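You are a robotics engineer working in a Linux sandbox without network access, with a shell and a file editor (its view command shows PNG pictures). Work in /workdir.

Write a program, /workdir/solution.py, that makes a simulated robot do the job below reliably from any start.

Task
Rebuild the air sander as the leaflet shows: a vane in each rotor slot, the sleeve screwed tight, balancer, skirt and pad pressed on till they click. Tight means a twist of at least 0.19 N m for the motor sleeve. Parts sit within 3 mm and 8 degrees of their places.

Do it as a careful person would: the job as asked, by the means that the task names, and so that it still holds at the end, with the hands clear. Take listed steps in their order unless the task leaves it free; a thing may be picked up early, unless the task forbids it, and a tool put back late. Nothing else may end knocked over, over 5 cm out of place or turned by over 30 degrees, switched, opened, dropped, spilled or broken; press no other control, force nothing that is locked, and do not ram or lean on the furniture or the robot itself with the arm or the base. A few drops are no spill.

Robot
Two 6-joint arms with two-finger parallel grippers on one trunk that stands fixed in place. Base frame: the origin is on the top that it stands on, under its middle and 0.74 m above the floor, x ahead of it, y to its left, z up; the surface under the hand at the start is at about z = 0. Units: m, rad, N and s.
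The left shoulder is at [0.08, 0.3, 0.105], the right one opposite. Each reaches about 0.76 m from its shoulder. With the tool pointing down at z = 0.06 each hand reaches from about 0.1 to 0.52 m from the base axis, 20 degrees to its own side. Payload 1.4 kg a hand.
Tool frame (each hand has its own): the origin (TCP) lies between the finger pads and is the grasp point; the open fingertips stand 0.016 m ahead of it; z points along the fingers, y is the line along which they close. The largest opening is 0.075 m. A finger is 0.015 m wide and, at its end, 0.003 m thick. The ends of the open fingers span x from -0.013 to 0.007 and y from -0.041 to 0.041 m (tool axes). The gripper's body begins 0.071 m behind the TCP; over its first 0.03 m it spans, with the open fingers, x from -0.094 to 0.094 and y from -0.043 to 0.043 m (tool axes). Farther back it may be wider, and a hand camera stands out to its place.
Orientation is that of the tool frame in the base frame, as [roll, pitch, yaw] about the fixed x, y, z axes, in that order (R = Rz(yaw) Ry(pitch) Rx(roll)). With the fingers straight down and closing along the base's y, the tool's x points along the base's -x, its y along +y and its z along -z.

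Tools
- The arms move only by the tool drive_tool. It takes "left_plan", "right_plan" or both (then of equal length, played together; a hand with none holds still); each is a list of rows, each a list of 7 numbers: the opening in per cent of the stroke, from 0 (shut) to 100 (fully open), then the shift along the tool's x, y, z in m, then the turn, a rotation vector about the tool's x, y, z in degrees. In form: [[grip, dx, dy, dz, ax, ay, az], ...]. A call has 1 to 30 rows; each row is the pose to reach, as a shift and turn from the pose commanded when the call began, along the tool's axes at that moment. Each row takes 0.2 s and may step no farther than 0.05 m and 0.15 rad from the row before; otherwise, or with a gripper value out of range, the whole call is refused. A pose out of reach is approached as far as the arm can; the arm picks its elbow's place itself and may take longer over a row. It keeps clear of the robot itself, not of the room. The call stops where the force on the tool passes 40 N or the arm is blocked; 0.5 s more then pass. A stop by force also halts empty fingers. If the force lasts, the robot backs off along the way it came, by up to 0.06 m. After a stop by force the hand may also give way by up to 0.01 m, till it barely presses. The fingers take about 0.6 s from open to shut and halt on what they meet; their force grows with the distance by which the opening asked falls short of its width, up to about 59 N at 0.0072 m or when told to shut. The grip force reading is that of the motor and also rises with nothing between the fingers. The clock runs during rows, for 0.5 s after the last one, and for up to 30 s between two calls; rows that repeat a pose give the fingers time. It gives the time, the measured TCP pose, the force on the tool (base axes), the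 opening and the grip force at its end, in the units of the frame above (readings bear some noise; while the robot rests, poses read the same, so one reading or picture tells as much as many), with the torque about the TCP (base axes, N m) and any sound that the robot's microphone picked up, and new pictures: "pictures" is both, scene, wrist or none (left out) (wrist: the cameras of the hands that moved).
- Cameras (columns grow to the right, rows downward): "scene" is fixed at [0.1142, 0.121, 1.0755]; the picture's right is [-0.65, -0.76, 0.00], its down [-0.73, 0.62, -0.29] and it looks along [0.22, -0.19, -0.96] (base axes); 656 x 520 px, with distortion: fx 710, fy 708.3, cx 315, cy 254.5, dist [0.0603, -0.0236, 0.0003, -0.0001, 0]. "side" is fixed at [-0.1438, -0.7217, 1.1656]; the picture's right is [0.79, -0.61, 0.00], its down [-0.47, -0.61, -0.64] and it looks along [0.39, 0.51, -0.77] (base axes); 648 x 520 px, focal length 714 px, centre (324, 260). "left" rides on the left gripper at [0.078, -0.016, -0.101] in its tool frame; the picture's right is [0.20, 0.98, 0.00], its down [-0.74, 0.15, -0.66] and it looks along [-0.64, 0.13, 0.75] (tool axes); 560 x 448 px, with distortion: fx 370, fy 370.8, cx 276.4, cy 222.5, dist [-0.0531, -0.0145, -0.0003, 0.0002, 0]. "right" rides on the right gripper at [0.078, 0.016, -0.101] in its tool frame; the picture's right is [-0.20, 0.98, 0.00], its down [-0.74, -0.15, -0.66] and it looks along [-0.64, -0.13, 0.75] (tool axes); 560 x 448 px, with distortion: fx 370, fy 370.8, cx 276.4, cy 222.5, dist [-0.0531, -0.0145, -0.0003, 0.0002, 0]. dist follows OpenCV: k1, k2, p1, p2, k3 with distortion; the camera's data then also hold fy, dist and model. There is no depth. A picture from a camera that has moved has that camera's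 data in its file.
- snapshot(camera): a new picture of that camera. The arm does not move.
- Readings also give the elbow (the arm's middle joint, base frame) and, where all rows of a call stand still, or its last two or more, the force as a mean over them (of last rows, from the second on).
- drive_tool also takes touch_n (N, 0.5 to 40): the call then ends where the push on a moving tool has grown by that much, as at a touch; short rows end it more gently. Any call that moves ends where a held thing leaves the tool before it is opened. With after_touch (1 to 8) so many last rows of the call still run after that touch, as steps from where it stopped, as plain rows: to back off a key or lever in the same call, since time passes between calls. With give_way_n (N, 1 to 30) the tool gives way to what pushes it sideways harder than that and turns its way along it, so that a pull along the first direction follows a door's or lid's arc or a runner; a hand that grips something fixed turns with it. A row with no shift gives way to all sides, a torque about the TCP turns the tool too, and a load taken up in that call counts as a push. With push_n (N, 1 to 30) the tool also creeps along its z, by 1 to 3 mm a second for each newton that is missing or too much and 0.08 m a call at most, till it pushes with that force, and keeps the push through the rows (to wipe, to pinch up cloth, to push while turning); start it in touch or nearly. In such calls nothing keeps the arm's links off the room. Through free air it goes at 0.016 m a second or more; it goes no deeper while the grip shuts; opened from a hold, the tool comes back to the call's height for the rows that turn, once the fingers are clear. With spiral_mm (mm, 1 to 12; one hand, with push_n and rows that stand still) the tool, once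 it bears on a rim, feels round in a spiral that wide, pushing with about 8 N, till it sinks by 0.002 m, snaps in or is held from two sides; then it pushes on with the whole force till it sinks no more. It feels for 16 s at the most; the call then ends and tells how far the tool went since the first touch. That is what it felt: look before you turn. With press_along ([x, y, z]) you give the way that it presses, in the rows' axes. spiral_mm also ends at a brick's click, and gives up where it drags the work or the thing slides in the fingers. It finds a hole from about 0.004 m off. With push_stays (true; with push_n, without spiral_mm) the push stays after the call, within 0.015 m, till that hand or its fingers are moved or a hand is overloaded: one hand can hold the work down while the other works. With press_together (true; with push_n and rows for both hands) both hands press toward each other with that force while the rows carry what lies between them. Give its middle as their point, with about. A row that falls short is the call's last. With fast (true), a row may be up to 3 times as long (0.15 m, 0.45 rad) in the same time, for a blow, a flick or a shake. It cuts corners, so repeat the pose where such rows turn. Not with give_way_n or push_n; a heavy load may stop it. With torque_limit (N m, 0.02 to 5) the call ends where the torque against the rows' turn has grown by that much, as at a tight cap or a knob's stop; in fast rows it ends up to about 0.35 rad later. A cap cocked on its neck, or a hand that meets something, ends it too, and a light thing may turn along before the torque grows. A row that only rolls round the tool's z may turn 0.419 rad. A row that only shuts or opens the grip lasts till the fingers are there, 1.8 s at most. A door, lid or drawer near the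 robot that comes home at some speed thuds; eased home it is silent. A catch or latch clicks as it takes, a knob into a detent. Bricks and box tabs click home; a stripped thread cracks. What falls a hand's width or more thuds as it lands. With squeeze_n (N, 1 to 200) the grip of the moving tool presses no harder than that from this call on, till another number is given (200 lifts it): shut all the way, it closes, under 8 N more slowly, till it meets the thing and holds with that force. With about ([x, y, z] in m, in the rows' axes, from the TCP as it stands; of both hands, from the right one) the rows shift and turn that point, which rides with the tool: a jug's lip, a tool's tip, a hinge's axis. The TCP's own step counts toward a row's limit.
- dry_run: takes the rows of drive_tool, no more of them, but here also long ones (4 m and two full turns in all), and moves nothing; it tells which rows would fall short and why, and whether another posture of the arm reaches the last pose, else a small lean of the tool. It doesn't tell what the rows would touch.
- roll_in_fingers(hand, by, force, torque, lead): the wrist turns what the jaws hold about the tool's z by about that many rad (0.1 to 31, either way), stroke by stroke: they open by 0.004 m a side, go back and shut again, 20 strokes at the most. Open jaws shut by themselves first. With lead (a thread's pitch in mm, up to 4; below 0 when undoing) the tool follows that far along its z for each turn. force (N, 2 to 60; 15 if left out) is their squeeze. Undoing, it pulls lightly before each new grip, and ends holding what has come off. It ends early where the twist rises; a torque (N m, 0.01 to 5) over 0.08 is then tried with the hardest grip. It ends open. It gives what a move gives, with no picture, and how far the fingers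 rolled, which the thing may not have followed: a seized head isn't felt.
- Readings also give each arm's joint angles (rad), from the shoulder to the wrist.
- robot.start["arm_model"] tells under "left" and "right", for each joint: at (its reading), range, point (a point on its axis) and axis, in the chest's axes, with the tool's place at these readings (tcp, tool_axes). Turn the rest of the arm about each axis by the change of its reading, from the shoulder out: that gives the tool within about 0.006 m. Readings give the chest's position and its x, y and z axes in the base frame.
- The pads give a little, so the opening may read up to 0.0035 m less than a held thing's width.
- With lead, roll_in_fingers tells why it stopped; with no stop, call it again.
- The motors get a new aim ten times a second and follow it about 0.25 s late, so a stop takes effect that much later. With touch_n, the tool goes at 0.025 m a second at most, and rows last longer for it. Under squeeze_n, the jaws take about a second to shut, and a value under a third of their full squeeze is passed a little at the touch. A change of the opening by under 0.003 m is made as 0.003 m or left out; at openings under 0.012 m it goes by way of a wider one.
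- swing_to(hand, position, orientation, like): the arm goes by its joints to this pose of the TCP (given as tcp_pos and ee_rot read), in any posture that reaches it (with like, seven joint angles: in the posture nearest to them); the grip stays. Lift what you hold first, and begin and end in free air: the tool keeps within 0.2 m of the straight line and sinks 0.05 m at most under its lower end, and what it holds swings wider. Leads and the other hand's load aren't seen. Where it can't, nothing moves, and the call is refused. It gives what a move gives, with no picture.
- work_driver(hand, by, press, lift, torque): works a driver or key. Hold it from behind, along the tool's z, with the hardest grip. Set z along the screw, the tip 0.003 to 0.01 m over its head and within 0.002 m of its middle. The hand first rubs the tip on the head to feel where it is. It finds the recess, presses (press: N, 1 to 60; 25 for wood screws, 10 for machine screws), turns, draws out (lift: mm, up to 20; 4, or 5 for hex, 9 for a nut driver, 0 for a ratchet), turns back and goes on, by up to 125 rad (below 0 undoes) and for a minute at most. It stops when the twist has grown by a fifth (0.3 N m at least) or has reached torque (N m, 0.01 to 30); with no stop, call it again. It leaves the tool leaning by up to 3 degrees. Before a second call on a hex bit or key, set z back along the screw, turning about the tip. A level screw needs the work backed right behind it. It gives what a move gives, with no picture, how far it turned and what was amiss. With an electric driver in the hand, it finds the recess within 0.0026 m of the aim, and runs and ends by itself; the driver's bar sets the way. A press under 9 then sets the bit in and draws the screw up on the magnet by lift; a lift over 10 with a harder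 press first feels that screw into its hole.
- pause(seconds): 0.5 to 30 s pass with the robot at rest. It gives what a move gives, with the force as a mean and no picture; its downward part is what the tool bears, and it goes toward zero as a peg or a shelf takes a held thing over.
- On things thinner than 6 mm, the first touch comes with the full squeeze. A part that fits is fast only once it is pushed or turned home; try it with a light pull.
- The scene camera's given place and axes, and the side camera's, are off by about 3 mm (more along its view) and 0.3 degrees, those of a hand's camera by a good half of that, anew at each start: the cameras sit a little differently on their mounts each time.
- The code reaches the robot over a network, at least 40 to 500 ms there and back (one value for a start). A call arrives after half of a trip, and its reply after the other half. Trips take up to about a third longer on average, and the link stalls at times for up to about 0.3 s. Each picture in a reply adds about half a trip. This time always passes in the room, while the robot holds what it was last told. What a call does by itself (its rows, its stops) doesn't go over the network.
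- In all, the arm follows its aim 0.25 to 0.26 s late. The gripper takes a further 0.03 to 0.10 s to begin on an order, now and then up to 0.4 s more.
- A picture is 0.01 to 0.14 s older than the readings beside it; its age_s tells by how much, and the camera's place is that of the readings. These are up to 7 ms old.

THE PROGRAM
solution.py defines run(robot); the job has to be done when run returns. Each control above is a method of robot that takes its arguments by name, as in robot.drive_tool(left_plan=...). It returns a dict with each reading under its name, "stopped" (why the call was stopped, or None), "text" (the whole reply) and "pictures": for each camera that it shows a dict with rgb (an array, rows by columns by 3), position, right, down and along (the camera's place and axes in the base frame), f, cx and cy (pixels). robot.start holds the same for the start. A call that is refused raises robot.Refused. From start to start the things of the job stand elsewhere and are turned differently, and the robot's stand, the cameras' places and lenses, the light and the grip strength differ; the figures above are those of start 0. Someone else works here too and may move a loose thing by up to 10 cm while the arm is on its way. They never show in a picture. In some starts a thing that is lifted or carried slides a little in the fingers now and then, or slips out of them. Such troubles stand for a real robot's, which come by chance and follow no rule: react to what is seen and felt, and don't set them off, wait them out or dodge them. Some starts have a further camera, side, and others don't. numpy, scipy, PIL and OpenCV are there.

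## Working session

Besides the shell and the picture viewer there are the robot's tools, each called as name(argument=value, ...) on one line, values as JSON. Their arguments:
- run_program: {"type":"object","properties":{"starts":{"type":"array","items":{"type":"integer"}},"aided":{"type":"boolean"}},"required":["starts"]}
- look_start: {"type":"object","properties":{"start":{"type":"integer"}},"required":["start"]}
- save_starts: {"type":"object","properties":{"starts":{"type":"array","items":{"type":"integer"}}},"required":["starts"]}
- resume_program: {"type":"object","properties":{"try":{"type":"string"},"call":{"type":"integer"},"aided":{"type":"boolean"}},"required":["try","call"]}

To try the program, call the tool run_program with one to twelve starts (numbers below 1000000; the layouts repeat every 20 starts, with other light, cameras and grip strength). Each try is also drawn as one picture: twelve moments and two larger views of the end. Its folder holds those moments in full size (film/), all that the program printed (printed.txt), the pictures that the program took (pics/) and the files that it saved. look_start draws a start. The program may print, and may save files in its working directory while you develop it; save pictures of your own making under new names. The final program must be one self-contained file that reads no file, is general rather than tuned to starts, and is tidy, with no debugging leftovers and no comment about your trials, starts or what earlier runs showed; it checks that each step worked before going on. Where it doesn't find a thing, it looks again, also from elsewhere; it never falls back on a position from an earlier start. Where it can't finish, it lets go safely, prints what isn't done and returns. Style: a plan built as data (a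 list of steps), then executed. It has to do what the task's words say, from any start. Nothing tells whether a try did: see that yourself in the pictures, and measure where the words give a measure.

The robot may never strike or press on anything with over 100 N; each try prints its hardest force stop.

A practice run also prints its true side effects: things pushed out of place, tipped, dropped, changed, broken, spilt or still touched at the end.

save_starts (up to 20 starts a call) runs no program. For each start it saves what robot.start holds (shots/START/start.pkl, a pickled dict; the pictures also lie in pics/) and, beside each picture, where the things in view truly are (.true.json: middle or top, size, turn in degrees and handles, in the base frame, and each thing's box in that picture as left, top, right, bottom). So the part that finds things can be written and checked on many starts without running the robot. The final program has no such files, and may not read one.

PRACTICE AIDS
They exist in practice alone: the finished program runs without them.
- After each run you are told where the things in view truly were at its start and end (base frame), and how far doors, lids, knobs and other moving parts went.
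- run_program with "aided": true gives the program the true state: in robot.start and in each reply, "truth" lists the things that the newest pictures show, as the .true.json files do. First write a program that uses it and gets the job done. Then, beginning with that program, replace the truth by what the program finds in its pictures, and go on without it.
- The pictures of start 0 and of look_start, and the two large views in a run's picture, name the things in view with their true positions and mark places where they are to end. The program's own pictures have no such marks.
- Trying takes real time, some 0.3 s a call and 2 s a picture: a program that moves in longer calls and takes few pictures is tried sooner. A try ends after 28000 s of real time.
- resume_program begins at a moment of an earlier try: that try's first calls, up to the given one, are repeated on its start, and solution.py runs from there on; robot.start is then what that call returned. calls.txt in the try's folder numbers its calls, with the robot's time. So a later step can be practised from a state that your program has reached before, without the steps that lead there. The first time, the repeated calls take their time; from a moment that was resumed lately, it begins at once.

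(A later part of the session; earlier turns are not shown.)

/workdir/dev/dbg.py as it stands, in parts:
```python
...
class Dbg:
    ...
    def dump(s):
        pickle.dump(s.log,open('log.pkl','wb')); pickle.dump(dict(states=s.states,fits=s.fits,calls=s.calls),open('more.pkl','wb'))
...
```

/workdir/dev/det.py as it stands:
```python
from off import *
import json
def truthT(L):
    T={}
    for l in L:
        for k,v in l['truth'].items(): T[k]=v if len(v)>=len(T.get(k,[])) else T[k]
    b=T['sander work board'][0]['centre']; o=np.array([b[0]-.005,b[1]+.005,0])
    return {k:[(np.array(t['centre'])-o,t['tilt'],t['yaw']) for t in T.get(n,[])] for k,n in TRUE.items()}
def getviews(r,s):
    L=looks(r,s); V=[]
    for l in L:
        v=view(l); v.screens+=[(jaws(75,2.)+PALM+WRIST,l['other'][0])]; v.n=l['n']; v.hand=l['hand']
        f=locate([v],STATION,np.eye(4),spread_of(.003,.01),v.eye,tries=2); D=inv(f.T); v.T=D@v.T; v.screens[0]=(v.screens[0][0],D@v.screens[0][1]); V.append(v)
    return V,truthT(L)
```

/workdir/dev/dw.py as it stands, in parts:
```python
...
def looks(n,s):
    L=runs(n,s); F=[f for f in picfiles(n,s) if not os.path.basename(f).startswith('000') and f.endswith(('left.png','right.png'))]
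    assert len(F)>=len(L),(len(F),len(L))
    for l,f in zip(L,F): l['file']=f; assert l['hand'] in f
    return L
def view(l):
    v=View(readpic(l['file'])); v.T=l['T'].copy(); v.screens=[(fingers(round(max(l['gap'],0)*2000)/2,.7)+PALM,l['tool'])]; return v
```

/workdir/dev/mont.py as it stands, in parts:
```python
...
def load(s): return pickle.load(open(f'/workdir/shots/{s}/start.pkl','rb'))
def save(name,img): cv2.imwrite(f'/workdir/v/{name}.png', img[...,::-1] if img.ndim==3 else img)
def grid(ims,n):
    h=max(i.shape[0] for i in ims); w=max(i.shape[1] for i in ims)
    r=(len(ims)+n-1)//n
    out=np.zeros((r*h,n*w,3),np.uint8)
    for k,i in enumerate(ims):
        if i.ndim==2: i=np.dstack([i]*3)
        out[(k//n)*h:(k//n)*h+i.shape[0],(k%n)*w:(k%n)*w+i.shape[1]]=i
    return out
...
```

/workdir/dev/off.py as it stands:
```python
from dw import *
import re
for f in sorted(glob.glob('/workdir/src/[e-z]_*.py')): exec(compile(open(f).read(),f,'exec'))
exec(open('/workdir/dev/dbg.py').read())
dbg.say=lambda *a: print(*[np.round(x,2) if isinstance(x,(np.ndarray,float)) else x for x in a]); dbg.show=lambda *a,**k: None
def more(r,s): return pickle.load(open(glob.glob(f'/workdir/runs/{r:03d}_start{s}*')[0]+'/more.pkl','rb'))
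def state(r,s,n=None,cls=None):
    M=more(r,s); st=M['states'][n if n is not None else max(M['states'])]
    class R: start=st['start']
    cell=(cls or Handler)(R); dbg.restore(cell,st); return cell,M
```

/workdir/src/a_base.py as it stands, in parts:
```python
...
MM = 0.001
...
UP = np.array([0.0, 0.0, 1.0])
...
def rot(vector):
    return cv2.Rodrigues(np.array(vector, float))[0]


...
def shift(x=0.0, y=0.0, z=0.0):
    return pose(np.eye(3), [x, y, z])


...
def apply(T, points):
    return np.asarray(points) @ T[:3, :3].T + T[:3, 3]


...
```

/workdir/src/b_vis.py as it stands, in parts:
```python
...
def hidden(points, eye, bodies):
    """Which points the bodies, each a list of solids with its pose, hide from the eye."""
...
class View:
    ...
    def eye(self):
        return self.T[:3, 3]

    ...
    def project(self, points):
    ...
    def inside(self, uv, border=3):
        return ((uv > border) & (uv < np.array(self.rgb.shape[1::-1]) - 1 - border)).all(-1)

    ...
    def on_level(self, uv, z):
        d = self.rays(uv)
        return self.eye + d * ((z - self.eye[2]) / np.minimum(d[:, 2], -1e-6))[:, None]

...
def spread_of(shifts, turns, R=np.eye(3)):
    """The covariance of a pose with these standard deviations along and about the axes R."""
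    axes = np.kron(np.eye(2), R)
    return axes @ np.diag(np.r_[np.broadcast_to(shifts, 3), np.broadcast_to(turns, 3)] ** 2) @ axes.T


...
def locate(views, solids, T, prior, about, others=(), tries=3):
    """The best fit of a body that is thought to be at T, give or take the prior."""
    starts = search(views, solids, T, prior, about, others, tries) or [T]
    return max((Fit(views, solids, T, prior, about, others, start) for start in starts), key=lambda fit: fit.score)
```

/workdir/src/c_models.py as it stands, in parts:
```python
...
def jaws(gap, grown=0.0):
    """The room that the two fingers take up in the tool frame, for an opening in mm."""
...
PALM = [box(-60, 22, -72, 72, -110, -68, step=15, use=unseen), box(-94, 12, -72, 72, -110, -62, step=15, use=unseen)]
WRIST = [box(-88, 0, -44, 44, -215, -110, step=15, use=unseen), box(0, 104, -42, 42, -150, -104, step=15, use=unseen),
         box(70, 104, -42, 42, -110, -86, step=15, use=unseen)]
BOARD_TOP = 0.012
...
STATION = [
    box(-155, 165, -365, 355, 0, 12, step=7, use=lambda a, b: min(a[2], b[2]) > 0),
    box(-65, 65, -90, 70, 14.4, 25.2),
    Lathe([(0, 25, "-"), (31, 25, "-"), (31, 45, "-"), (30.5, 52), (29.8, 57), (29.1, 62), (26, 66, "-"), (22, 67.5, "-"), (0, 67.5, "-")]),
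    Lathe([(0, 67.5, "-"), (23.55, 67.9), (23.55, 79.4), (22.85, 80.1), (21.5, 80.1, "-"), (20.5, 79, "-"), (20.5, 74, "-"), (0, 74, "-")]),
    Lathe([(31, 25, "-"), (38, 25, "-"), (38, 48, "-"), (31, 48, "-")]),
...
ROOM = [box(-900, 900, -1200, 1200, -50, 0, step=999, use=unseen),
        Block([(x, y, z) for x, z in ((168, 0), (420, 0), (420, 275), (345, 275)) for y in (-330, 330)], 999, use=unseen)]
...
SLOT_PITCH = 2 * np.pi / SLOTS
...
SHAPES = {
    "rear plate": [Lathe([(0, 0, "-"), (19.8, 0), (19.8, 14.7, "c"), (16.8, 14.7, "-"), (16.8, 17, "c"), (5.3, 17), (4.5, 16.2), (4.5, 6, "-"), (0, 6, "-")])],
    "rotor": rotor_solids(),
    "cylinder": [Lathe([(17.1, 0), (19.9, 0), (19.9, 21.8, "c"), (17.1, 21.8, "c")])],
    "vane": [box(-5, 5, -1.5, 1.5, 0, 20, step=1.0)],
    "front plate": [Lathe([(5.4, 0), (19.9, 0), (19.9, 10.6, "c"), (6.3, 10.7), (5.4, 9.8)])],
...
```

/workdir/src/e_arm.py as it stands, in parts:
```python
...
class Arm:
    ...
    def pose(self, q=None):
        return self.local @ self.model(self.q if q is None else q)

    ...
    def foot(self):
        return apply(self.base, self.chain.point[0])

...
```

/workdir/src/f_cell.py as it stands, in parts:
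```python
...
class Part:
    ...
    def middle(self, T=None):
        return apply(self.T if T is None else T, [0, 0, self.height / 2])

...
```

```bash
cd /workdir/dev; cat dw.py; cat > t2.py <<'E'
from det import *
V,tr=getviews(19,38)
print(len(V))
for k,v in tr.items(): print(k,[(np.round(a*1e3),b,c) for a,b,c in v])
save('a',grid([cv2.resize(v.rgb[::-1,::-1],None,fx=.62,fy=.62,interpolation=cv2.INTER_AREA) for v in V],4))
E
python3 t2.py
```

```text
import sys,time,pickle
for f in ('a_base','b_vis','c_models','d_chain'): exec(open(f'/workdir/src/{f}.py').read())
from mont import *
np.set_printoptions(precision=3,suppress=True,linewidth=190)
def rpy(a): return Rotation.from_euler('xyz',a).as_matrix()
def meas(r,h): return pose(rpy(r[h+'_ee_rot']),r[h+'_tcp_pos'])
def draw(view,things,f=2,crop=None,flipit=True,others=()):
    x0,y0,x1,y1=crop if crop is not None else (0,0,view.rgb.shape[1],view.rgb.shape[0])
    im=cv2.resize(view.rgb[y0:y1,x0:x1],None,fx=f,fy=f,interpolation=cv2.INTER_CUBIC)
    for i,(s,T) in enumerate(things):
        p,uv,n=view.outline(s,T,[t for j,t in enumerate(things) if j!=i]+list(others))
        for u in uv:
            c=((u-[x0,y0]+.5)*f-.5)*16
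            cv2.circle(im,(int(c[0]),int(c[1])),int(16*min(1.3,.6*f)),[(0,255,0),(255,0,255),(0,255,255),(255,255,0)][i%4],-1,cv2.LINE_AA,4)
    return im[::-1,::-1].copy() if flipit else im
def around(view,P,half):
    u=view.project(np.array(P)); h,w=view.rgb.shape[:2]
    x=int(np.clip(u[0]-half,0,w-2*half)); y=int(np.clip(u[1]-half,0,h-2*half)); return (x,y,x+2*half,y+2*half)
def fitmount(d,h):
    v=View(d['pictures'][h]); v.T=MOUNT[h].copy(); v.screens=[(PALM,np.eye(4))]
    F=locate([v],fingers(round(d[h+'_finger_gap']*1000,1)),np.eye(4),spread_of(.0017,.003),v.eye.copy())
    return inv(F.T)@MOUNT[h]
def origin(rec):
    for n,k,r in rec:
        for t in (r or {}).get('truth',[]):
            if t['name']=='sander work board': return shift(t['centre'][0]-.005,t['centre'][1]+.005,0)
import json
def picfiles(n,s):
    return sorted(glob.glob(f'/workdir/runs/{n:03d}_start{s}/pics/*.png'),key=lambda f:int(os.path.basename(f).split('_')[0]))
def readpic(f):
    d=json.load(open(f[:-4]+'.json')); d['rgb']=cv2.imread(f)[...,::-1].copy(); return d
def looks(n,s):
    L=runs(n,s); F=[f for f in picfiles(n,s) if not os.path.basename(f).startswith('000') and f.endswith(('left.png','right.png'))]
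    assert len(F)>=len(L),(len(F),len(L))
    for l,f in zip(L,F): l['file']=f; assert l['hand'] in f
    return L
def view(l):
    v=View(readpic(l['file'])); v.T=l['T'].copy(); v.screens=[(fingers(round(max(l['gap'],0)*2000)/2,.7)+PALM,l['tool'])]; return v
12
rear plate [(array([-81., 236.,  21.]), 0, 77.0)]
rotor [(array([ 12., 221.,  26.]), 90, -180.0)]
cylinder [(array([ 48., 363.,  20.]), 34, -11.0)]
vane [(array([105., 295.,  22.]), 0, -90.0), (array([105., 257.,  22.]), 0, -90.0), (array([105., 219.,  22.]), 0, -90.0), (array([105., 181.,  22.]), 0, -90.0), (array([105., 143.,  22.]), 0, -90.0)]
front plate [(array([-105.,   29.,   18.]), 0, 175.0)]
sleeve [(array([ -37., -154.,   39.]), 0, 21.0)]
balancer [(array([  81., -416.,   10.]), 0, 160.0)]
skirt [(array([  75., -255.,   21.]), 0, -90.0)]
pad [(array([  10., -375.,   19.]), 32, 106.0)]
```

View /workdir/v/a.png

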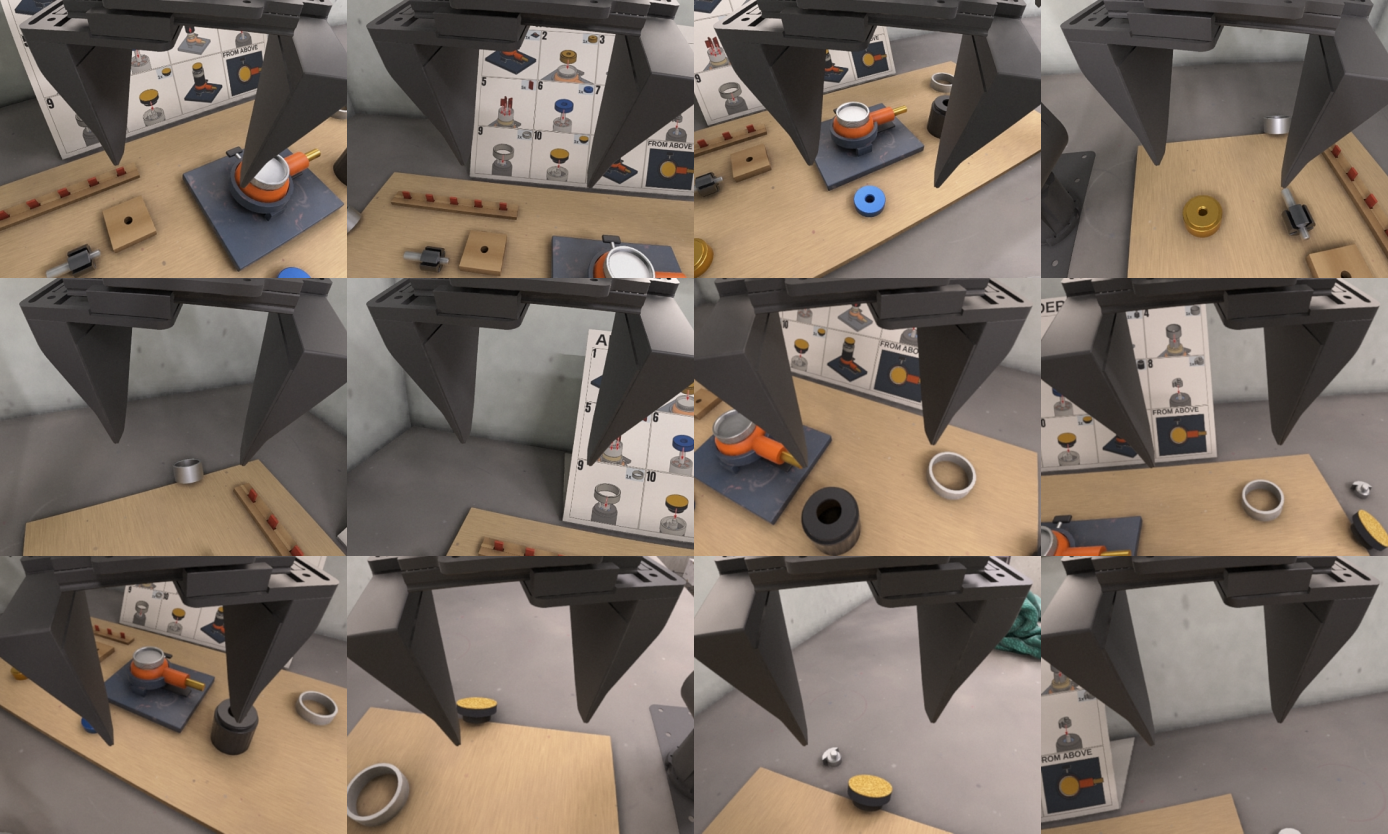

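View /workdir/start0/pics/000_scene.png

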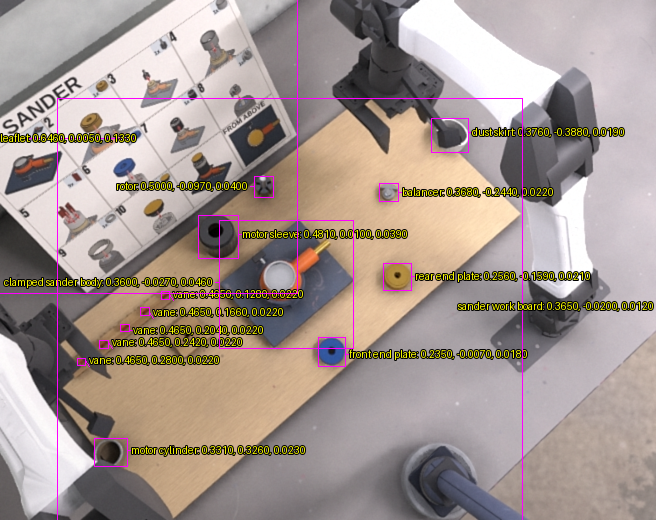

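```bash
cd /workdir/dev; cat > cachev.py <<'E'
from det import *
out={}
for s in (20,21,22,23,24,26,27,29,31,37,38,39):
    V,tr=getviews(19,s)
    out[s]=([(v.T,v.screens[0][1],v.screens[1][1]) for v in V],tr)
pickle.dump(out,open('/workdir/dev/c19.pkl','wb'))
E
time python3 cachev.py
cat >> det.py <<'E'
def fast(s):
    P,tr=pickle.load(open('/workdir/dev/c19.pkl','rb'))[s]; V=[]
    for l,(T,a,b) in zip(looks(19,s),P):
        v=view(l); v.T=T; v.screens=[(v.screens[0][0],a),(jaws(75,2.)+PALM+WRIST,b)]; v.n=l['n']; v.hand=l['hand']; V.append(v)
    cell,M=state(19,s)
    return cell,V,tr
STARTS=(20,21,22,23,24,26,27,29,31,37,38,39)
E
cat > t3.py <<'E'
from det import *
for s in STARTS:
    cell,V,tr=fast(s)
    print(s,' '.join(f"{k[:5]}({v[0][0][0]*1e3:.0f},{v[0][0][1]*1e3:.0f},{v[0][0][2]*1e3:.0f};{v[0][1]})" if v else k+'?' for k,v in tr.items() if k!='vane'), [np.round(a.foot[:2]*1e3) for a in cell.arms])
E
python3 t3.py
```

```text
20 rear (-104,-144,21;0) rotor(140,-82,40;0) cylin(-29,341,23;0) front(-125,8,18;0) sleev(121,25,39;0) balan(8,-229,22;0) skirt(16,-373,19;21) pad(124,-354,23;0) [array([-284.,  323.]), array([-293., -283.])]
21 rear (-135,61,21;0) rotor(-25,130,40;0) cylin(21,339,23;0) front(-122,-16,18;0) sleev(128,-85,39;0) balan(-46,-314,22;0) skirt(19,-342,21;0) pad(94,-333,23;0) [array([-306.,  264.]), array([-307., -336.])]
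22 rear (-132,-117,21;0) rotor(128,-54,40;0) cylin(50,234,23;0) front(-99,58,18;0) sleev(64,-139,39;0) balan(-40,-335,22;0) skirt(29,-407,9;0) pad(150,-262,23;0) [array([-265.,  216.]), array([-254., -383.])]
23 rear (-71,205,21;0) rotor(105,18,40;0) cylin(49,277,23;0) front(-131,-58,18;0) sleev(112,-164,39;0) balan(34,-421,10;0) skirt(163,-270,21;0) pad(65,-265,23;0) [array([-245.,  317.]), array([-250., -286.])]
24 rear (-145,120,21;0) rotor(70,193,40;0) cylin(146,298,23;0) front(-105,-258,18;0) sleev(80,-172,39;0) balan(83,-321,22;0) skirt(75,-255,21;0) pad(-23,-381,17;23) [array([-288.,  264.]), array([-309., -335.])]
26 rear (-117,13,21;0) rotor(107,98,40;0) cylin(52,343,23;0) front(-118,-232,18;0) sleev(117,-132,39;0) balan(29,-261,22;0) skirt(58,-406,9;0) pad(-26,-380,17;24) [array([-286.,  218.]), array([-307., -386.])]
27 rear (-143,96,21;0) rotor(118,99,40;0) cylin(27,330,23;0) front(-54,-336,18;0) sleev(93,-164,39;0) balan(24,-296,22;0) skirt(163,-295,21;0) pad(-9,-413,11;0) [array([-298.,  219.]), array([-293., -385.])]
29 rear (-116,-131,21;0) rotor(-31,181,26;90) cylin(27,299,23;0) front(-68,-259,18;0) sleev(126,-178,39;0) balan(-46,-377,16;33) skirt(28,-372,19;22) pad(122,-359,23;0) [array([-295.,  216.]), array([-319., -388.])]
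31 rear (-103,208,21;0) rotor(101,-95,40;0) cylin(173,307,20;34) front(-77,-263,18;0) sleev(115,-217,39;0) balan(45,-276,22;0) skirt(15,-354,21;0) pad(120,-343,23;0) [array([-307.,  266.]), array([-303., -334.])]
37 rear (-97,152,21;0) rotor(74,106,40;0) cylin(56,363,20;32) front(-154,-72,18;0) sleev(-34,-144,39;0) balan(-28,-384,10;0) skirt(115,-391,15;13) pad(161,-307,23;0) [array([-308.,  216.]), array([-298., -388.])]
38 rear (-81,236,21;0) rotor(12,221,26;90) cylin(48,363,20;34) front(-105,29,18;0) sleev(-37,-154,39;0) balan(81,-416,10;0) skirt(75,-255,21;0) pad(10,-375,19;32) [array([-237.,  263.]), array([-237., -341.])]
39 rear (-134,-60,21;0) rotor(68,93,26;90) cylin(8,266,23;0) front(-106,-285,18;0) sleev(105,-148,39;0) balan(-31,-294,22;0) skirt(7,-387,16;14) pad(164,-267,23;0) [array([-242.,  315.]), array([-262., -289.])]
real	0m19.279s
user	0m36.091s
sys	0m0.515s
```

```bash
cd /workdir/dev; cat > d1.py <<'E'
from det import *
FLAT=[STATION[i] for i in (0,1,8,9)]; TALL=STATION[2:8]
BOARD=np.array([[-155,-365],[165,355]])*MM
TURNS={'rotor':np.arange(3)*SLOT_PITCH/3,'balancer':np.arange(8)*np.pi/4}

def silhouette(view,solids,T):
    mask=np.zeros(view.rgb.shape[:2],np.uint8)
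    for solid in solids:
        cv2.fillConvexPoly(mask,cv2.convexHull(view.project(apply(T,solid.cloud)).clip(-2000,2000).round().astype(np.int32)),1)
    return mask

def spots(view,bodies,feet):
    h,w=view.rgb.shape[:2]
    grid=np.dstack(np.meshgrid(np.arange(1.5,w,4),np.arange(1.5,h,4))); P=view.on_level(grid.reshape(-1,2),BOARD_TOP+MM)
    free=(np.abs(P[:,:2]-[-.02,0])<[.28,.56]).all(1)&(np.linalg.norm(P-view.eye,axis=1)<.55)
    for foot in feet: free&=np.abs(P-foot)[:,:2].max(1)>.085
    free[free]=~hidden(P[free],view.eye,bodies+view.screens)
    free=cv2.erode(cv2.resize(free.reshape(grid.shape[:2]).astype(np.uint8),None,fx=4,fy=4,interpolation=0)[:h,:w],np.ones((9,9)))
    for block in FLAT:
        for a,b in itertools.combinations(block.cloud[:8],2):
            if (a!=b).sum()==1:
                p=np.linspace(a,b,40); uv=view.project(p[(p-view.eye)@view.T[:3,2]>.08])
                cv2.polylines(free,[uv[view.inside(uv,-60)].round().astype(np.int32)],False,0,9)
    g=np.sqrt(sum(cv2.Sobel(view.smooth,-1,*d,scale=.125)**2 for d in((1,0),(0,1))).sum(2))
    edges=((g>9)&(free>0)).astype(np.uint8)
    n,labels=cv2.connectedComponents(cv2.dilate(edges,cv2.getStructuringElement(cv2.MORPH_ELLIPSE,(11,11))))
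    out=[]
    for k in range(1,n):
        uv=np.argwhere((labels==k)&(edges>0))[:,::-1]
        (centre,sides,_)=cv2.minAreaRect(uv.astype(np.float32))
        scale=np.linalg.norm(view.on_level([centre],.02)[0]-view.eye)/view.f[0]
        if len(uv)>40 and min(sides)*scale>.009 and max(sides)*scale>.018: out.append((uv,np.array(centre),np.array(sides)*scale))
    return out

def rests(part,view,uv):
    cloud=np.concatenate([s.cloud for s in part.solids])-[0,0,part.height/2]
    def at(R,level):
        return pose(R,view.on_level([uv],level-(cloud@R[2]).min())[0])@shift(z=-part.height/2)
    turns=[rot([0,0,a]) for a in TURNS.get(part.kind,[0])]
    here=part.middle(at(np.eye(3),BOARD_TOP/2))[:2]
    out_by=np.r_[BOARD[0]-here,here-BOARD[1]]; side=out_by.argmax(); out=out_by[side]
    away=np.r_[np.r_[-np.eye(2),np.eye(2)][side],0]; radius=np.linalg.norm(cloud[:,:2],axis=1).max()
    levels=[BOARD_TOP]*int(out<.015)+[0]*int(out>-.005)
    flat=([.008,.008,.001],[.01,.01,.25]); H=[(at(R,z),flat) for z in levels for R in turns]
    if -.012<out<radius+.012: H+=[(at(rot(np.cross(UP,away)*a)@R,0),([.008,.008,.0015],[.1,.1,.25])) for a in (.28,.52) for R in turns]
    if part.kind=='rotor': H+=[(at(rot([0,0,a])@rot([0,np.pi/2,0]),z),([.008,.008,.001],[.15,.15,.25])) for z in levels for a in np.arange(12)*np.pi/6]
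    return H
if __name__=='__main__':
  rows=[]
  for s in map(int,sys.argv[1:]):
    cell,V,tr=fast(s); t0=time.time(); feet=[a.foot for a in cell.arms]
    for vi,v in enumerate(V):
        for uv,c,sides in spots(v,[(TALL+ROOM[1:],np.eye(4))]+[(SHAPES['vane'],pose(rot([0,0,-np.pi/2]),[.105,.143+.038*k,.012])) for k in range(5)],feet):
            near=min(((np.linalg.norm(v.project(t[0][0])-c),k) for k,t in tr.items() if t and k!='vane'))
            res=[]
            for kind in SHAPES:
                if kind=='vane': continue
                part=cell.part(kind); best=None
                for T,(sh,tu) in rests(part,v,c):
                    f=locate([v],part.solids,T,spread_of(sh,tu),part.middle(T),[(STATION,np.eye(4))],tries=1)
                    m=cv2.dilate(silhouette(v,part.solids,f.T),np.ones((7,7))); ex=m[uv[:,1],uv[:,0]].mean()
                    if best is None or f.score*ex>best[0]: best=(f.score*ex,kind,f.quality,ex,f.count,f.T)
                err=np.linalg.norm(part.middle(best[5])-tr[kind][0][0])*1e3 if tr[kind] else -1
                m=cv2.erode(silhouette(v,part.solids,best[5]),np.ones((3,3)))>0
                res.append(best+(err,v.smooth[m][::5] if m.any() else np.zeros((1,3))))
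            res.sort(key=lambda r:-r[0]); rows.append((s,vi,near,sides,len(uv),res))
            print(s,vi,near[1] if near[0]<25 else '-',np.round(sides*1e3),' | '.join(f'{r[1]} {r[0]:.2f} q{r[2]:.2f} x{r[3]:.2f} n{r[4]} e{r[6]:.0f}' for r in res[:2]),flush=True)
    print('time',time.time()-t0)
  pickle.dump(rows,open(f'/workdir/dev/rows{sys.argv[1]}.pkl','wb'))
E
export OMP_NUM_THREADS=1 OPENBLAS_NUM_THREADS=1; (timeout 550 python3 d1.py 38 > o1.txt &  timeout 550 python3 d1.py 29 > o2.txt; wait); cat o1.txt o2.txt
```

```text
38 0 - [36. 61.] front plate 0.48 q0.81 x0.74 n26 e1 | balancer 0.48 q0.74 x0.74 n44 e480
38 0 rotor [ 65. 108.] rotor 0.40 q0.54 x0.79 n207 e1 | cylinder 0.18 q0.25 x0.79 n135 e148
38 0 - [12. 29.] pad 0.19 q0.21 x1.00 n85 e322 | sleeve 0.17 q0.17 x1.00 n151 e115
38 0 - [36. 82.] pad 0.39 q0.53 x0.85 n58 e239 | rear plate 0.21 q0.35 x0.71 n64 e387
38 0 skirt [30. 26.] rotor 0.32 q0.45 x0.83 n39 e460 | pad 0.31 q0.58 x0.72 n22 e139
38 1 rotor [55. 98.] rotor 0.41 q0.53 x0.82 n236 e2 | pad 0.22 q0.28 x0.91 n68 e595
38 1 cylinder [22. 25.] cylinder 0.47 q0.58 x0.99 n29 e4 | front plate 0.34 q0.48 x0.87 n35 e369
38 2 rear plate [56. 30.] rear plate 0.62 q0.69 x1.00 n68 e1 | front plate 0.41 q0.50 x0.92 n50 e210
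38 2 front plate [ 85. 157.] front plate 0.45 q0.87 x0.55 n82 e2 | rear plate 0.26 q0.46 x0.60 n142 e208
38 2 - [ 49. 125.] rotor 0.33 q0.44 x0.79 n218 e16 | front plate 0.23 q0.30 x0.92 n88 e224
38 2 - [24. 54.] sleeve 0.19 q0.20 x1.00 n139 e121 | rotor 0.13 q0.24 x0.66 n96 e267
38 2 sleeve [ 43. 107.] sleeve 0.52 q0.80 x0.72 n76 e1 | rotor 0.15 q0.50 x0.31 n206 e381
38 3 - [26. 69.] sleeve 0.13 q0.14 x1.00 n173 e337 | pad 0.12 q0.17 x0.78 n78 e549
38 3 rotor [44. 62.] rotor 0.49 q0.58 x0.89 n230 e2 | front plate 0.17 q0.20 x0.87 n109 e222
38 3 rear plate [54. 51.] rear plate 0.36 q0.43 x0.86 n171 e0 | front plate 0.30 q0.39 x0.79 n117 e211
38 3 - [87. 38.] sleeve 0.14 q0.20 x0.90 n99 e565 | rotor 0.13 q0.18 x0.76 n233 e316
38 3 cylinder [23. 40.] cylinder 0.54 q0.57 x1.00 n152 e2 | skirt 0.41 q0.43 x1.00 n122 e619
38 4 cylinder [25. 47.] cylinder 0.49 q0.51 x1.00 n172 e2 | front plate 0.30 q0.33 x0.97 n111 e380
38 6 sleeve [86. 74.] sleeve 0.68 q0.71 x1.00 n190 e1 | pad 0.16 q0.32 x0.57 n88 e221
38 6 sleeve [33. 33.] sleeve 0.68 q0.70 x1.00 n190 e1 | pad 0.25 q0.26 x1.00 n112 e228
38 6 - [19. 39.] rotor 0.16 q0.20 x0.87 n193 e231 | balancer 0.10 q0.11 x0.92 n94 e457
38 6 skirt [78. 69.] skirt 0.80 q0.91 x0.91 n162 e2 | pad 0.37 q0.53 x0.74 n114 e137
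38 6 - [37. 12.] cylinder 0.16 q0.17 x1.00 n93 e413 | rear plate 0.13 q0.15 x0.99 n89 e283
38 7 pad [77. 38.] pad 0.65 q0.68 x1.00 n126 e3 | skirt 0.39 q0.43 x1.00 n137 e142
38 7 - [30. 24.] rotor 0.22 q0.31 x0.77 n153 e578 | sleeve 0.15 q0.18 x1.00 n108 e200
38 7 skirt [71. 74.] skirt 0.78 q0.89 x0.91 n162 e2 | pad 0.35 q0.49 x0.76 n115 e137
38 7 balancer [48. 36.] balancer 0.52 q0.59 x0.92 n112 e2 | rotor 0.32 q0.34 x1.00 n239 e637
38 8 sleeve [69. 80.] sleeve 0.65 q0.68 x0.99 n124 e1 | pad 0.20 q0.34 x0.63 n116 e227
38 8 - [27. 12.] front plate 0.43 q0.72 x0.72 n31 e1 | balancer 0.38 q0.57 x0.76 n50 e484
38 8 skirt [70. 85.] skirt 0.74 q0.84 x0.92 n162 e2 | pad 0.28 q0.40 x0.73 n139 e136
38 8 rear plate [32. 13.] rear plate 0.42 q0.50 x0.99 n45 e1 | balancer 0.40 q0.47 x1.00 n49 e672
38 9 skirt [74. 86.] skirt 0.82 q0.89 x0.96 n137 e1 | pad 0.25 q0.35 x0.78 n100 e136
38 9 pad [52. 28.] pad 0.69 q0.73 x1.00 n133 e3 | skirt 0.45 q0.47 x1.00 n159 e137
38 9 - [16. 56.] cylinder 0.27 q0.33 x0.91 n61 e891 | pad 0.24 q0.37 x0.78 n57 e303
38 10 pad [59. 35.] pad 0.71 q0.74 x1.00 n137 e3 | front plate 0.28 q0.41 x0.73 n113 e427
38 10 balancer [33. 37.] balancer 0.52 q0.59 x0.93 n112 e3 | rotor 0.26 q0.27 x1.00 n187 e629
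time 38.08404231071472
29 0 - [114.  51.] rotor 0.29 q0.40 x0.82 n219 e1 | balancer 0.15 q0.30 x0.54 n137 e564
29 0 rear plate [76. 60.] rear plate 0.44 q0.56 x0.82 n172 e0 | cylinder 0.34 q0.39 x0.93 n142 e448
29 0 front plate [48. 26.] front plate 0.40 q0.85 x0.57 n31 e1 | pad 0.36 q0.63 x0.67 n39 e228
29 0 - [47. 16.] pad 0.30 q0.36 x0.95 n113 e193 | front plate 0.16 q0.19 x0.89 n99 e203
29 1 rotor [ 42. 125.] rotor 0.37 q0.45 x0.90 n232 e2 | balancer 0.15 q0.31 x0.52 n123 e566
29 1 cylinder [13. 55.] cylinder 0.39 q0.45 x1.00 n144 e1 | rotor 0.16 q0.17 x1.00 n236 e110
29 1 cylinder [34. 57.] rear plate 0.56 q0.59 x1.00 n104 e459 | cylinder 0.48 q0.51 x1.00 n97 e1
29 1 sleeve [86. 39.] sleeve 0.42 q0.53 x0.98 n172 e1 | pad 0.23 q0.28 x0.89 n139 e190
29 2 rotor [14. 42.] rotor 0.31 q0.52 x0.70 n40 e0 | front plate 0.30 q0.38 x0.97 n30 e449
29 2 - [ 20. 161.] rotor 0.06 q0.15 x0.40 n235 e180 | front plate 0.05 q0.28 x0.21 n40 e271
29 2 rear plate [57. 48.] rear plate 0.41 q0.54 x0.79 n169 e1 | front plate 0.29 q0.44 x0.70 n115 e133
29 2 - [23. 32.] cylinder 0.23 q0.55 x0.79 n9 e358 | rotor 0.23 q0.33 x0.84 n90 e242
29 2 sleeve [15. 62.] pad 0.33 q0.38 x0.96 n147 e192 | skirt 0.20 q0.21 x1.00 n217 e220
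29 3 rotor [39. 63.] rotor 0.43 q0.48 x0.95 n231 e2 | front plate 0.17 q0.19 x0.90 n116 e448
29 4 - [12. 25.] balancer 0.22 q0.36 x0.84 n14 e565 | rotor 0.11 q0.15 x1.00 n22 e16
29 4 cylinder [51. 51.] cylinder 0.52 q0.55 x0.97 n190 e0 | rear plate 0.38 q0.48 x0.82 n173 e458
29 5 cylinder [41. 56.] cylinder 0.56 q0.63 x0.94 n96 e1 | front plate 0.40 q0.48 x0.92 n58 e573
29 6 front plate [40. 58.] front plate 0.47 q0.74 x0.70 n63 e1 | pad 0.29 q0.34 x0.99 n45 e225
29 6 rear plate [62. 40.] rear plate 0.28 q0.41 x0.75 n92 e1 | front plate 0.28 q0.40 x0.75 n63 e138
29 6 skirt [39. 19.] skirt 0.75 q0.80 x1.00 n131 e3 | rear plate 0.32 q0.46 x0.75 n136 e272
29 6 - [75. 28.] sleeve 0.15 q0.23 x0.76 n105 e220 | rotor 0.13 q0.16 x0.90 n230 e526
29 6 skirt [44. 27.] skirt 0.75 q0.80 x1.00 n130 e4 | sleeve 0.61 q0.72 x1.00 n43 e231
29 6 - [16. 43.] cylinder 0.10 q0.11 x0.98 n82 e350 | sleeve 0.10 q0.17 x1.00 n102 e211
29 6 pad [56. 33.] pad 0.40 q0.78 x0.56 n122 e1 | rotor 0.23 q0.28 x0.88 n245 e544
29 6 pad [65. 39.] pad 0.73 q0.78 x1.00 n122 e2 | front plate 0.35 q0.42 x0.89 n94 e247
29 6 - [79. 30.] sleeve 0.44 q0.60 x0.88 n171 e1 | pad 0.30 q0.37 x0.87 n136 e177
29 7 balancer [38. 22.] balancer 0.38 q0.41 x1.00 n117 e3 | front plate 0.30 q0.34 x1.00 n75 e118
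29 7 skirt [78. 38.] skirt 0.82 q0.84 x1.00 n219 e4 | pad 0.42 q0.50 x0.90 n121 e94
29 7 - [65. 26.] skirt 0.19 q0.28 x0.80 n227 e8 | sleeve 0.17 q0.23 x0.84 n191 e211
29 7 - [34. 88.] sleeve 0.53 q0.69 x0.88 n172 e1 | pad 0.28 q0.36 x0.85 n134 e179
29 7 pad [34. 45.] pad 0.35 q0.76 x0.50 n137 e1 | rotor 0.25 q0.29 x0.93 n229 e541
29 7 pad [57. 28.] pad 0.66 q0.74 x1.00 n119 e11 | front plate 0.37 q0.44 x0.92 n77 e250
29 8 front plate [48. 62.] front plate 0.67 q0.87 x0.83 n82 e1 | rear plate 0.44 q0.53 x0.87 n142 e136
29 8 rear plate [53. 48.] rear plate 0.62 q0.71 x0.90 n156 e1 | front plate 0.48 q0.59 x0.84 n116 e137
29 8 - [136.  12.] rotor 0.12 q0.21 x0.58 n242 e220 | front plate 0.06 q0.29 x0.26 n46 e227
29 8 - [37. 19.] balancer 0.23 q0.26 x0.99 n53 e171 | front plate 0.19 q0.24 x0.96 n41 e206
29 8 - [17. 85.] sleeve 0.11 q0.16 x0.75 n158 e194 | rotor 0.10 q0.19 x0.64 n141 e238
29 9 rear plate [44. 56.] rear plate 0.59 q0.70 x0.88 n142 e2 | cylinder 0.43 q0.49 x0.94 n140 e457
29 9 front plate [35. 19.] front plate 0.46 q0.88 x0.61 n41 e1 | balancer 0.36 q0.65 x0.62 n59 e124
29 9 balancer [82. 28.] rotor 0.29 q0.36 x0.84 n242 e551 | cylinder 0.28 q0.64 x0.53 n119 e672
29 9 - [13. 23.] cylinder 0.36 q0.47 x0.97 n51 e365 | pad 0.30 q0.36 x0.96 n75 e302
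29 9 - [13. 87.] pad 0.27 q0.39 x0.77 n148 e182 | skirt 0.19 q0.25 x0.82 n205 e202
29 10 - [19. 41.] sleeve 0.19 q0.20 x1.00 n172 e216 | pad 0.17 q0.26 x0.80 n133 e110
29 10 - [19. 31.] rotor 0.20 q0.24 x1.00 n180 e539 | sleeve 0.10 q0.21 x0.80 n172 e215
29 10 balancer [30. 20.] balancer 0.38 q0.42 x0.98 n122 e2 | rotor 0.27 q0.29 x1.00 n173 e559
29 10 skirt [80. 37.] skirt 0.79 q0.82 x1.00 n216 e4 | pad 0.39 q0.47 x0.89 n123 e96
29 11 balancer [31. 24.] balancer 0.56 q0.62 x0.97 n70 e1 | front plate 0.32 q0.35 x1.00 n65 e116
29 11 - [41. 26.] sleeve 0.23 q0.29 x0.93 n142 e219 | skirt 0.20 q0.26 x0.89 n212 e8
29 11 skirt [72. 43.] skirt 0.79 q0.82 x1.00 n219 e4 | pad 0.46 q0.57 x0.87 n119 e96
29 11 - [47. 39.] pad 0.38 q0.73 x0.57 n90 e5 | skirt 0.27 q0.34 x0.96 n124 e96
29 11 pad [55. 31.] pad 0.70 q0.78 x1.00 n66 e15 | front plate 0.36 q0.44 x0.89 n68 e240
29 12 - [56. 22.] skirt 0.78 q0.84 x1.00 n111 e4 | pad 0.70 q0.92 x0.87 n47 e93
29 12 - [27. 34.] pad 0.31 q0.59 x0.64 n42 e100 | balancer 0.29 q0.44 x0.70 n72 e91
29 12 - [44. 86.] sleeve 0.60 q0.71 x0.99 n177 e2 | pad 0.26 q0.31 x0.91 n139 e173
29 12 pad [49. 34.] pad 0.53 q0.78 x0.72 n134 e1 | rotor 0.26 q0.31 x0.93 n256 e553
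29 12 pad [54. 30.] pad 0.73 q0.78 x1.00 n122 e1 | front plate 0.35 q0.45 x0.84 n65 e246
time 69.35827565193176
```

```bash
cd /workdir/dev; export OMP_NUM_THREADS=1 OPENBLAS_NUM_THREADS=1; (timeout 570 python3 d1.py 20 21 22 23 24 > o3.txt &  timeout 570 python3 d1.py 26 27 31 37 39 > o4.txt; wait); grep time o3.txt o4.txt
cat > d2.py <<'E'
from det import *
rows=sum([pickle.load(open(f'rows{s}.pkl','rb')) for s in (20,26,29,38)],[])
K=[k for k in SHAPES if k!='vane']; ims=[]
for k in K:
    im=np.zeros((300,340,3),np.uint8); 
    for r in rows:
        for x in r[5]:
            if x[1]==k and 0<=x[6]<5 and x[4]>60:
                c=x[7]+4; u=np.log(c[:,0]/c[:,2]); L=np.log(c[:,1])
                xs=((u+2)*75).astype(int).clip(0,339); ys=((5.6-L)*80).astype(int).clip(0,299)
                im[ys,xs]=np.minimum(im[ys,xs].astype(int)+30,255)
    for u in (-1,0,1,2): im[:,(u+2)*75]=(0,90,0)
    for L in (3,4,5): im[int((5.6-L)*80)]=(0,90,0)
    cv2.putText(im,k,(3,290),0,.5,(255,255,0)); ims.append(im)
save('a',grid(ims,4))
E
python3 d2.py
```

```text
o3.txt:time 58.20569396018982
o3.txt:time 61.97520446777344
o3.txt:time 46.983731746673584
o3.txt:time 48.295554399490356
o3.txt:time 33.86160111427307
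o4.txt:time 45.838340282440186
o4.txt:time 41.03919744491577
o4.txt:time 57.251641273498535
o4.txt:time 59.93438196182251
o4.txt:time 38.28721046447754
```

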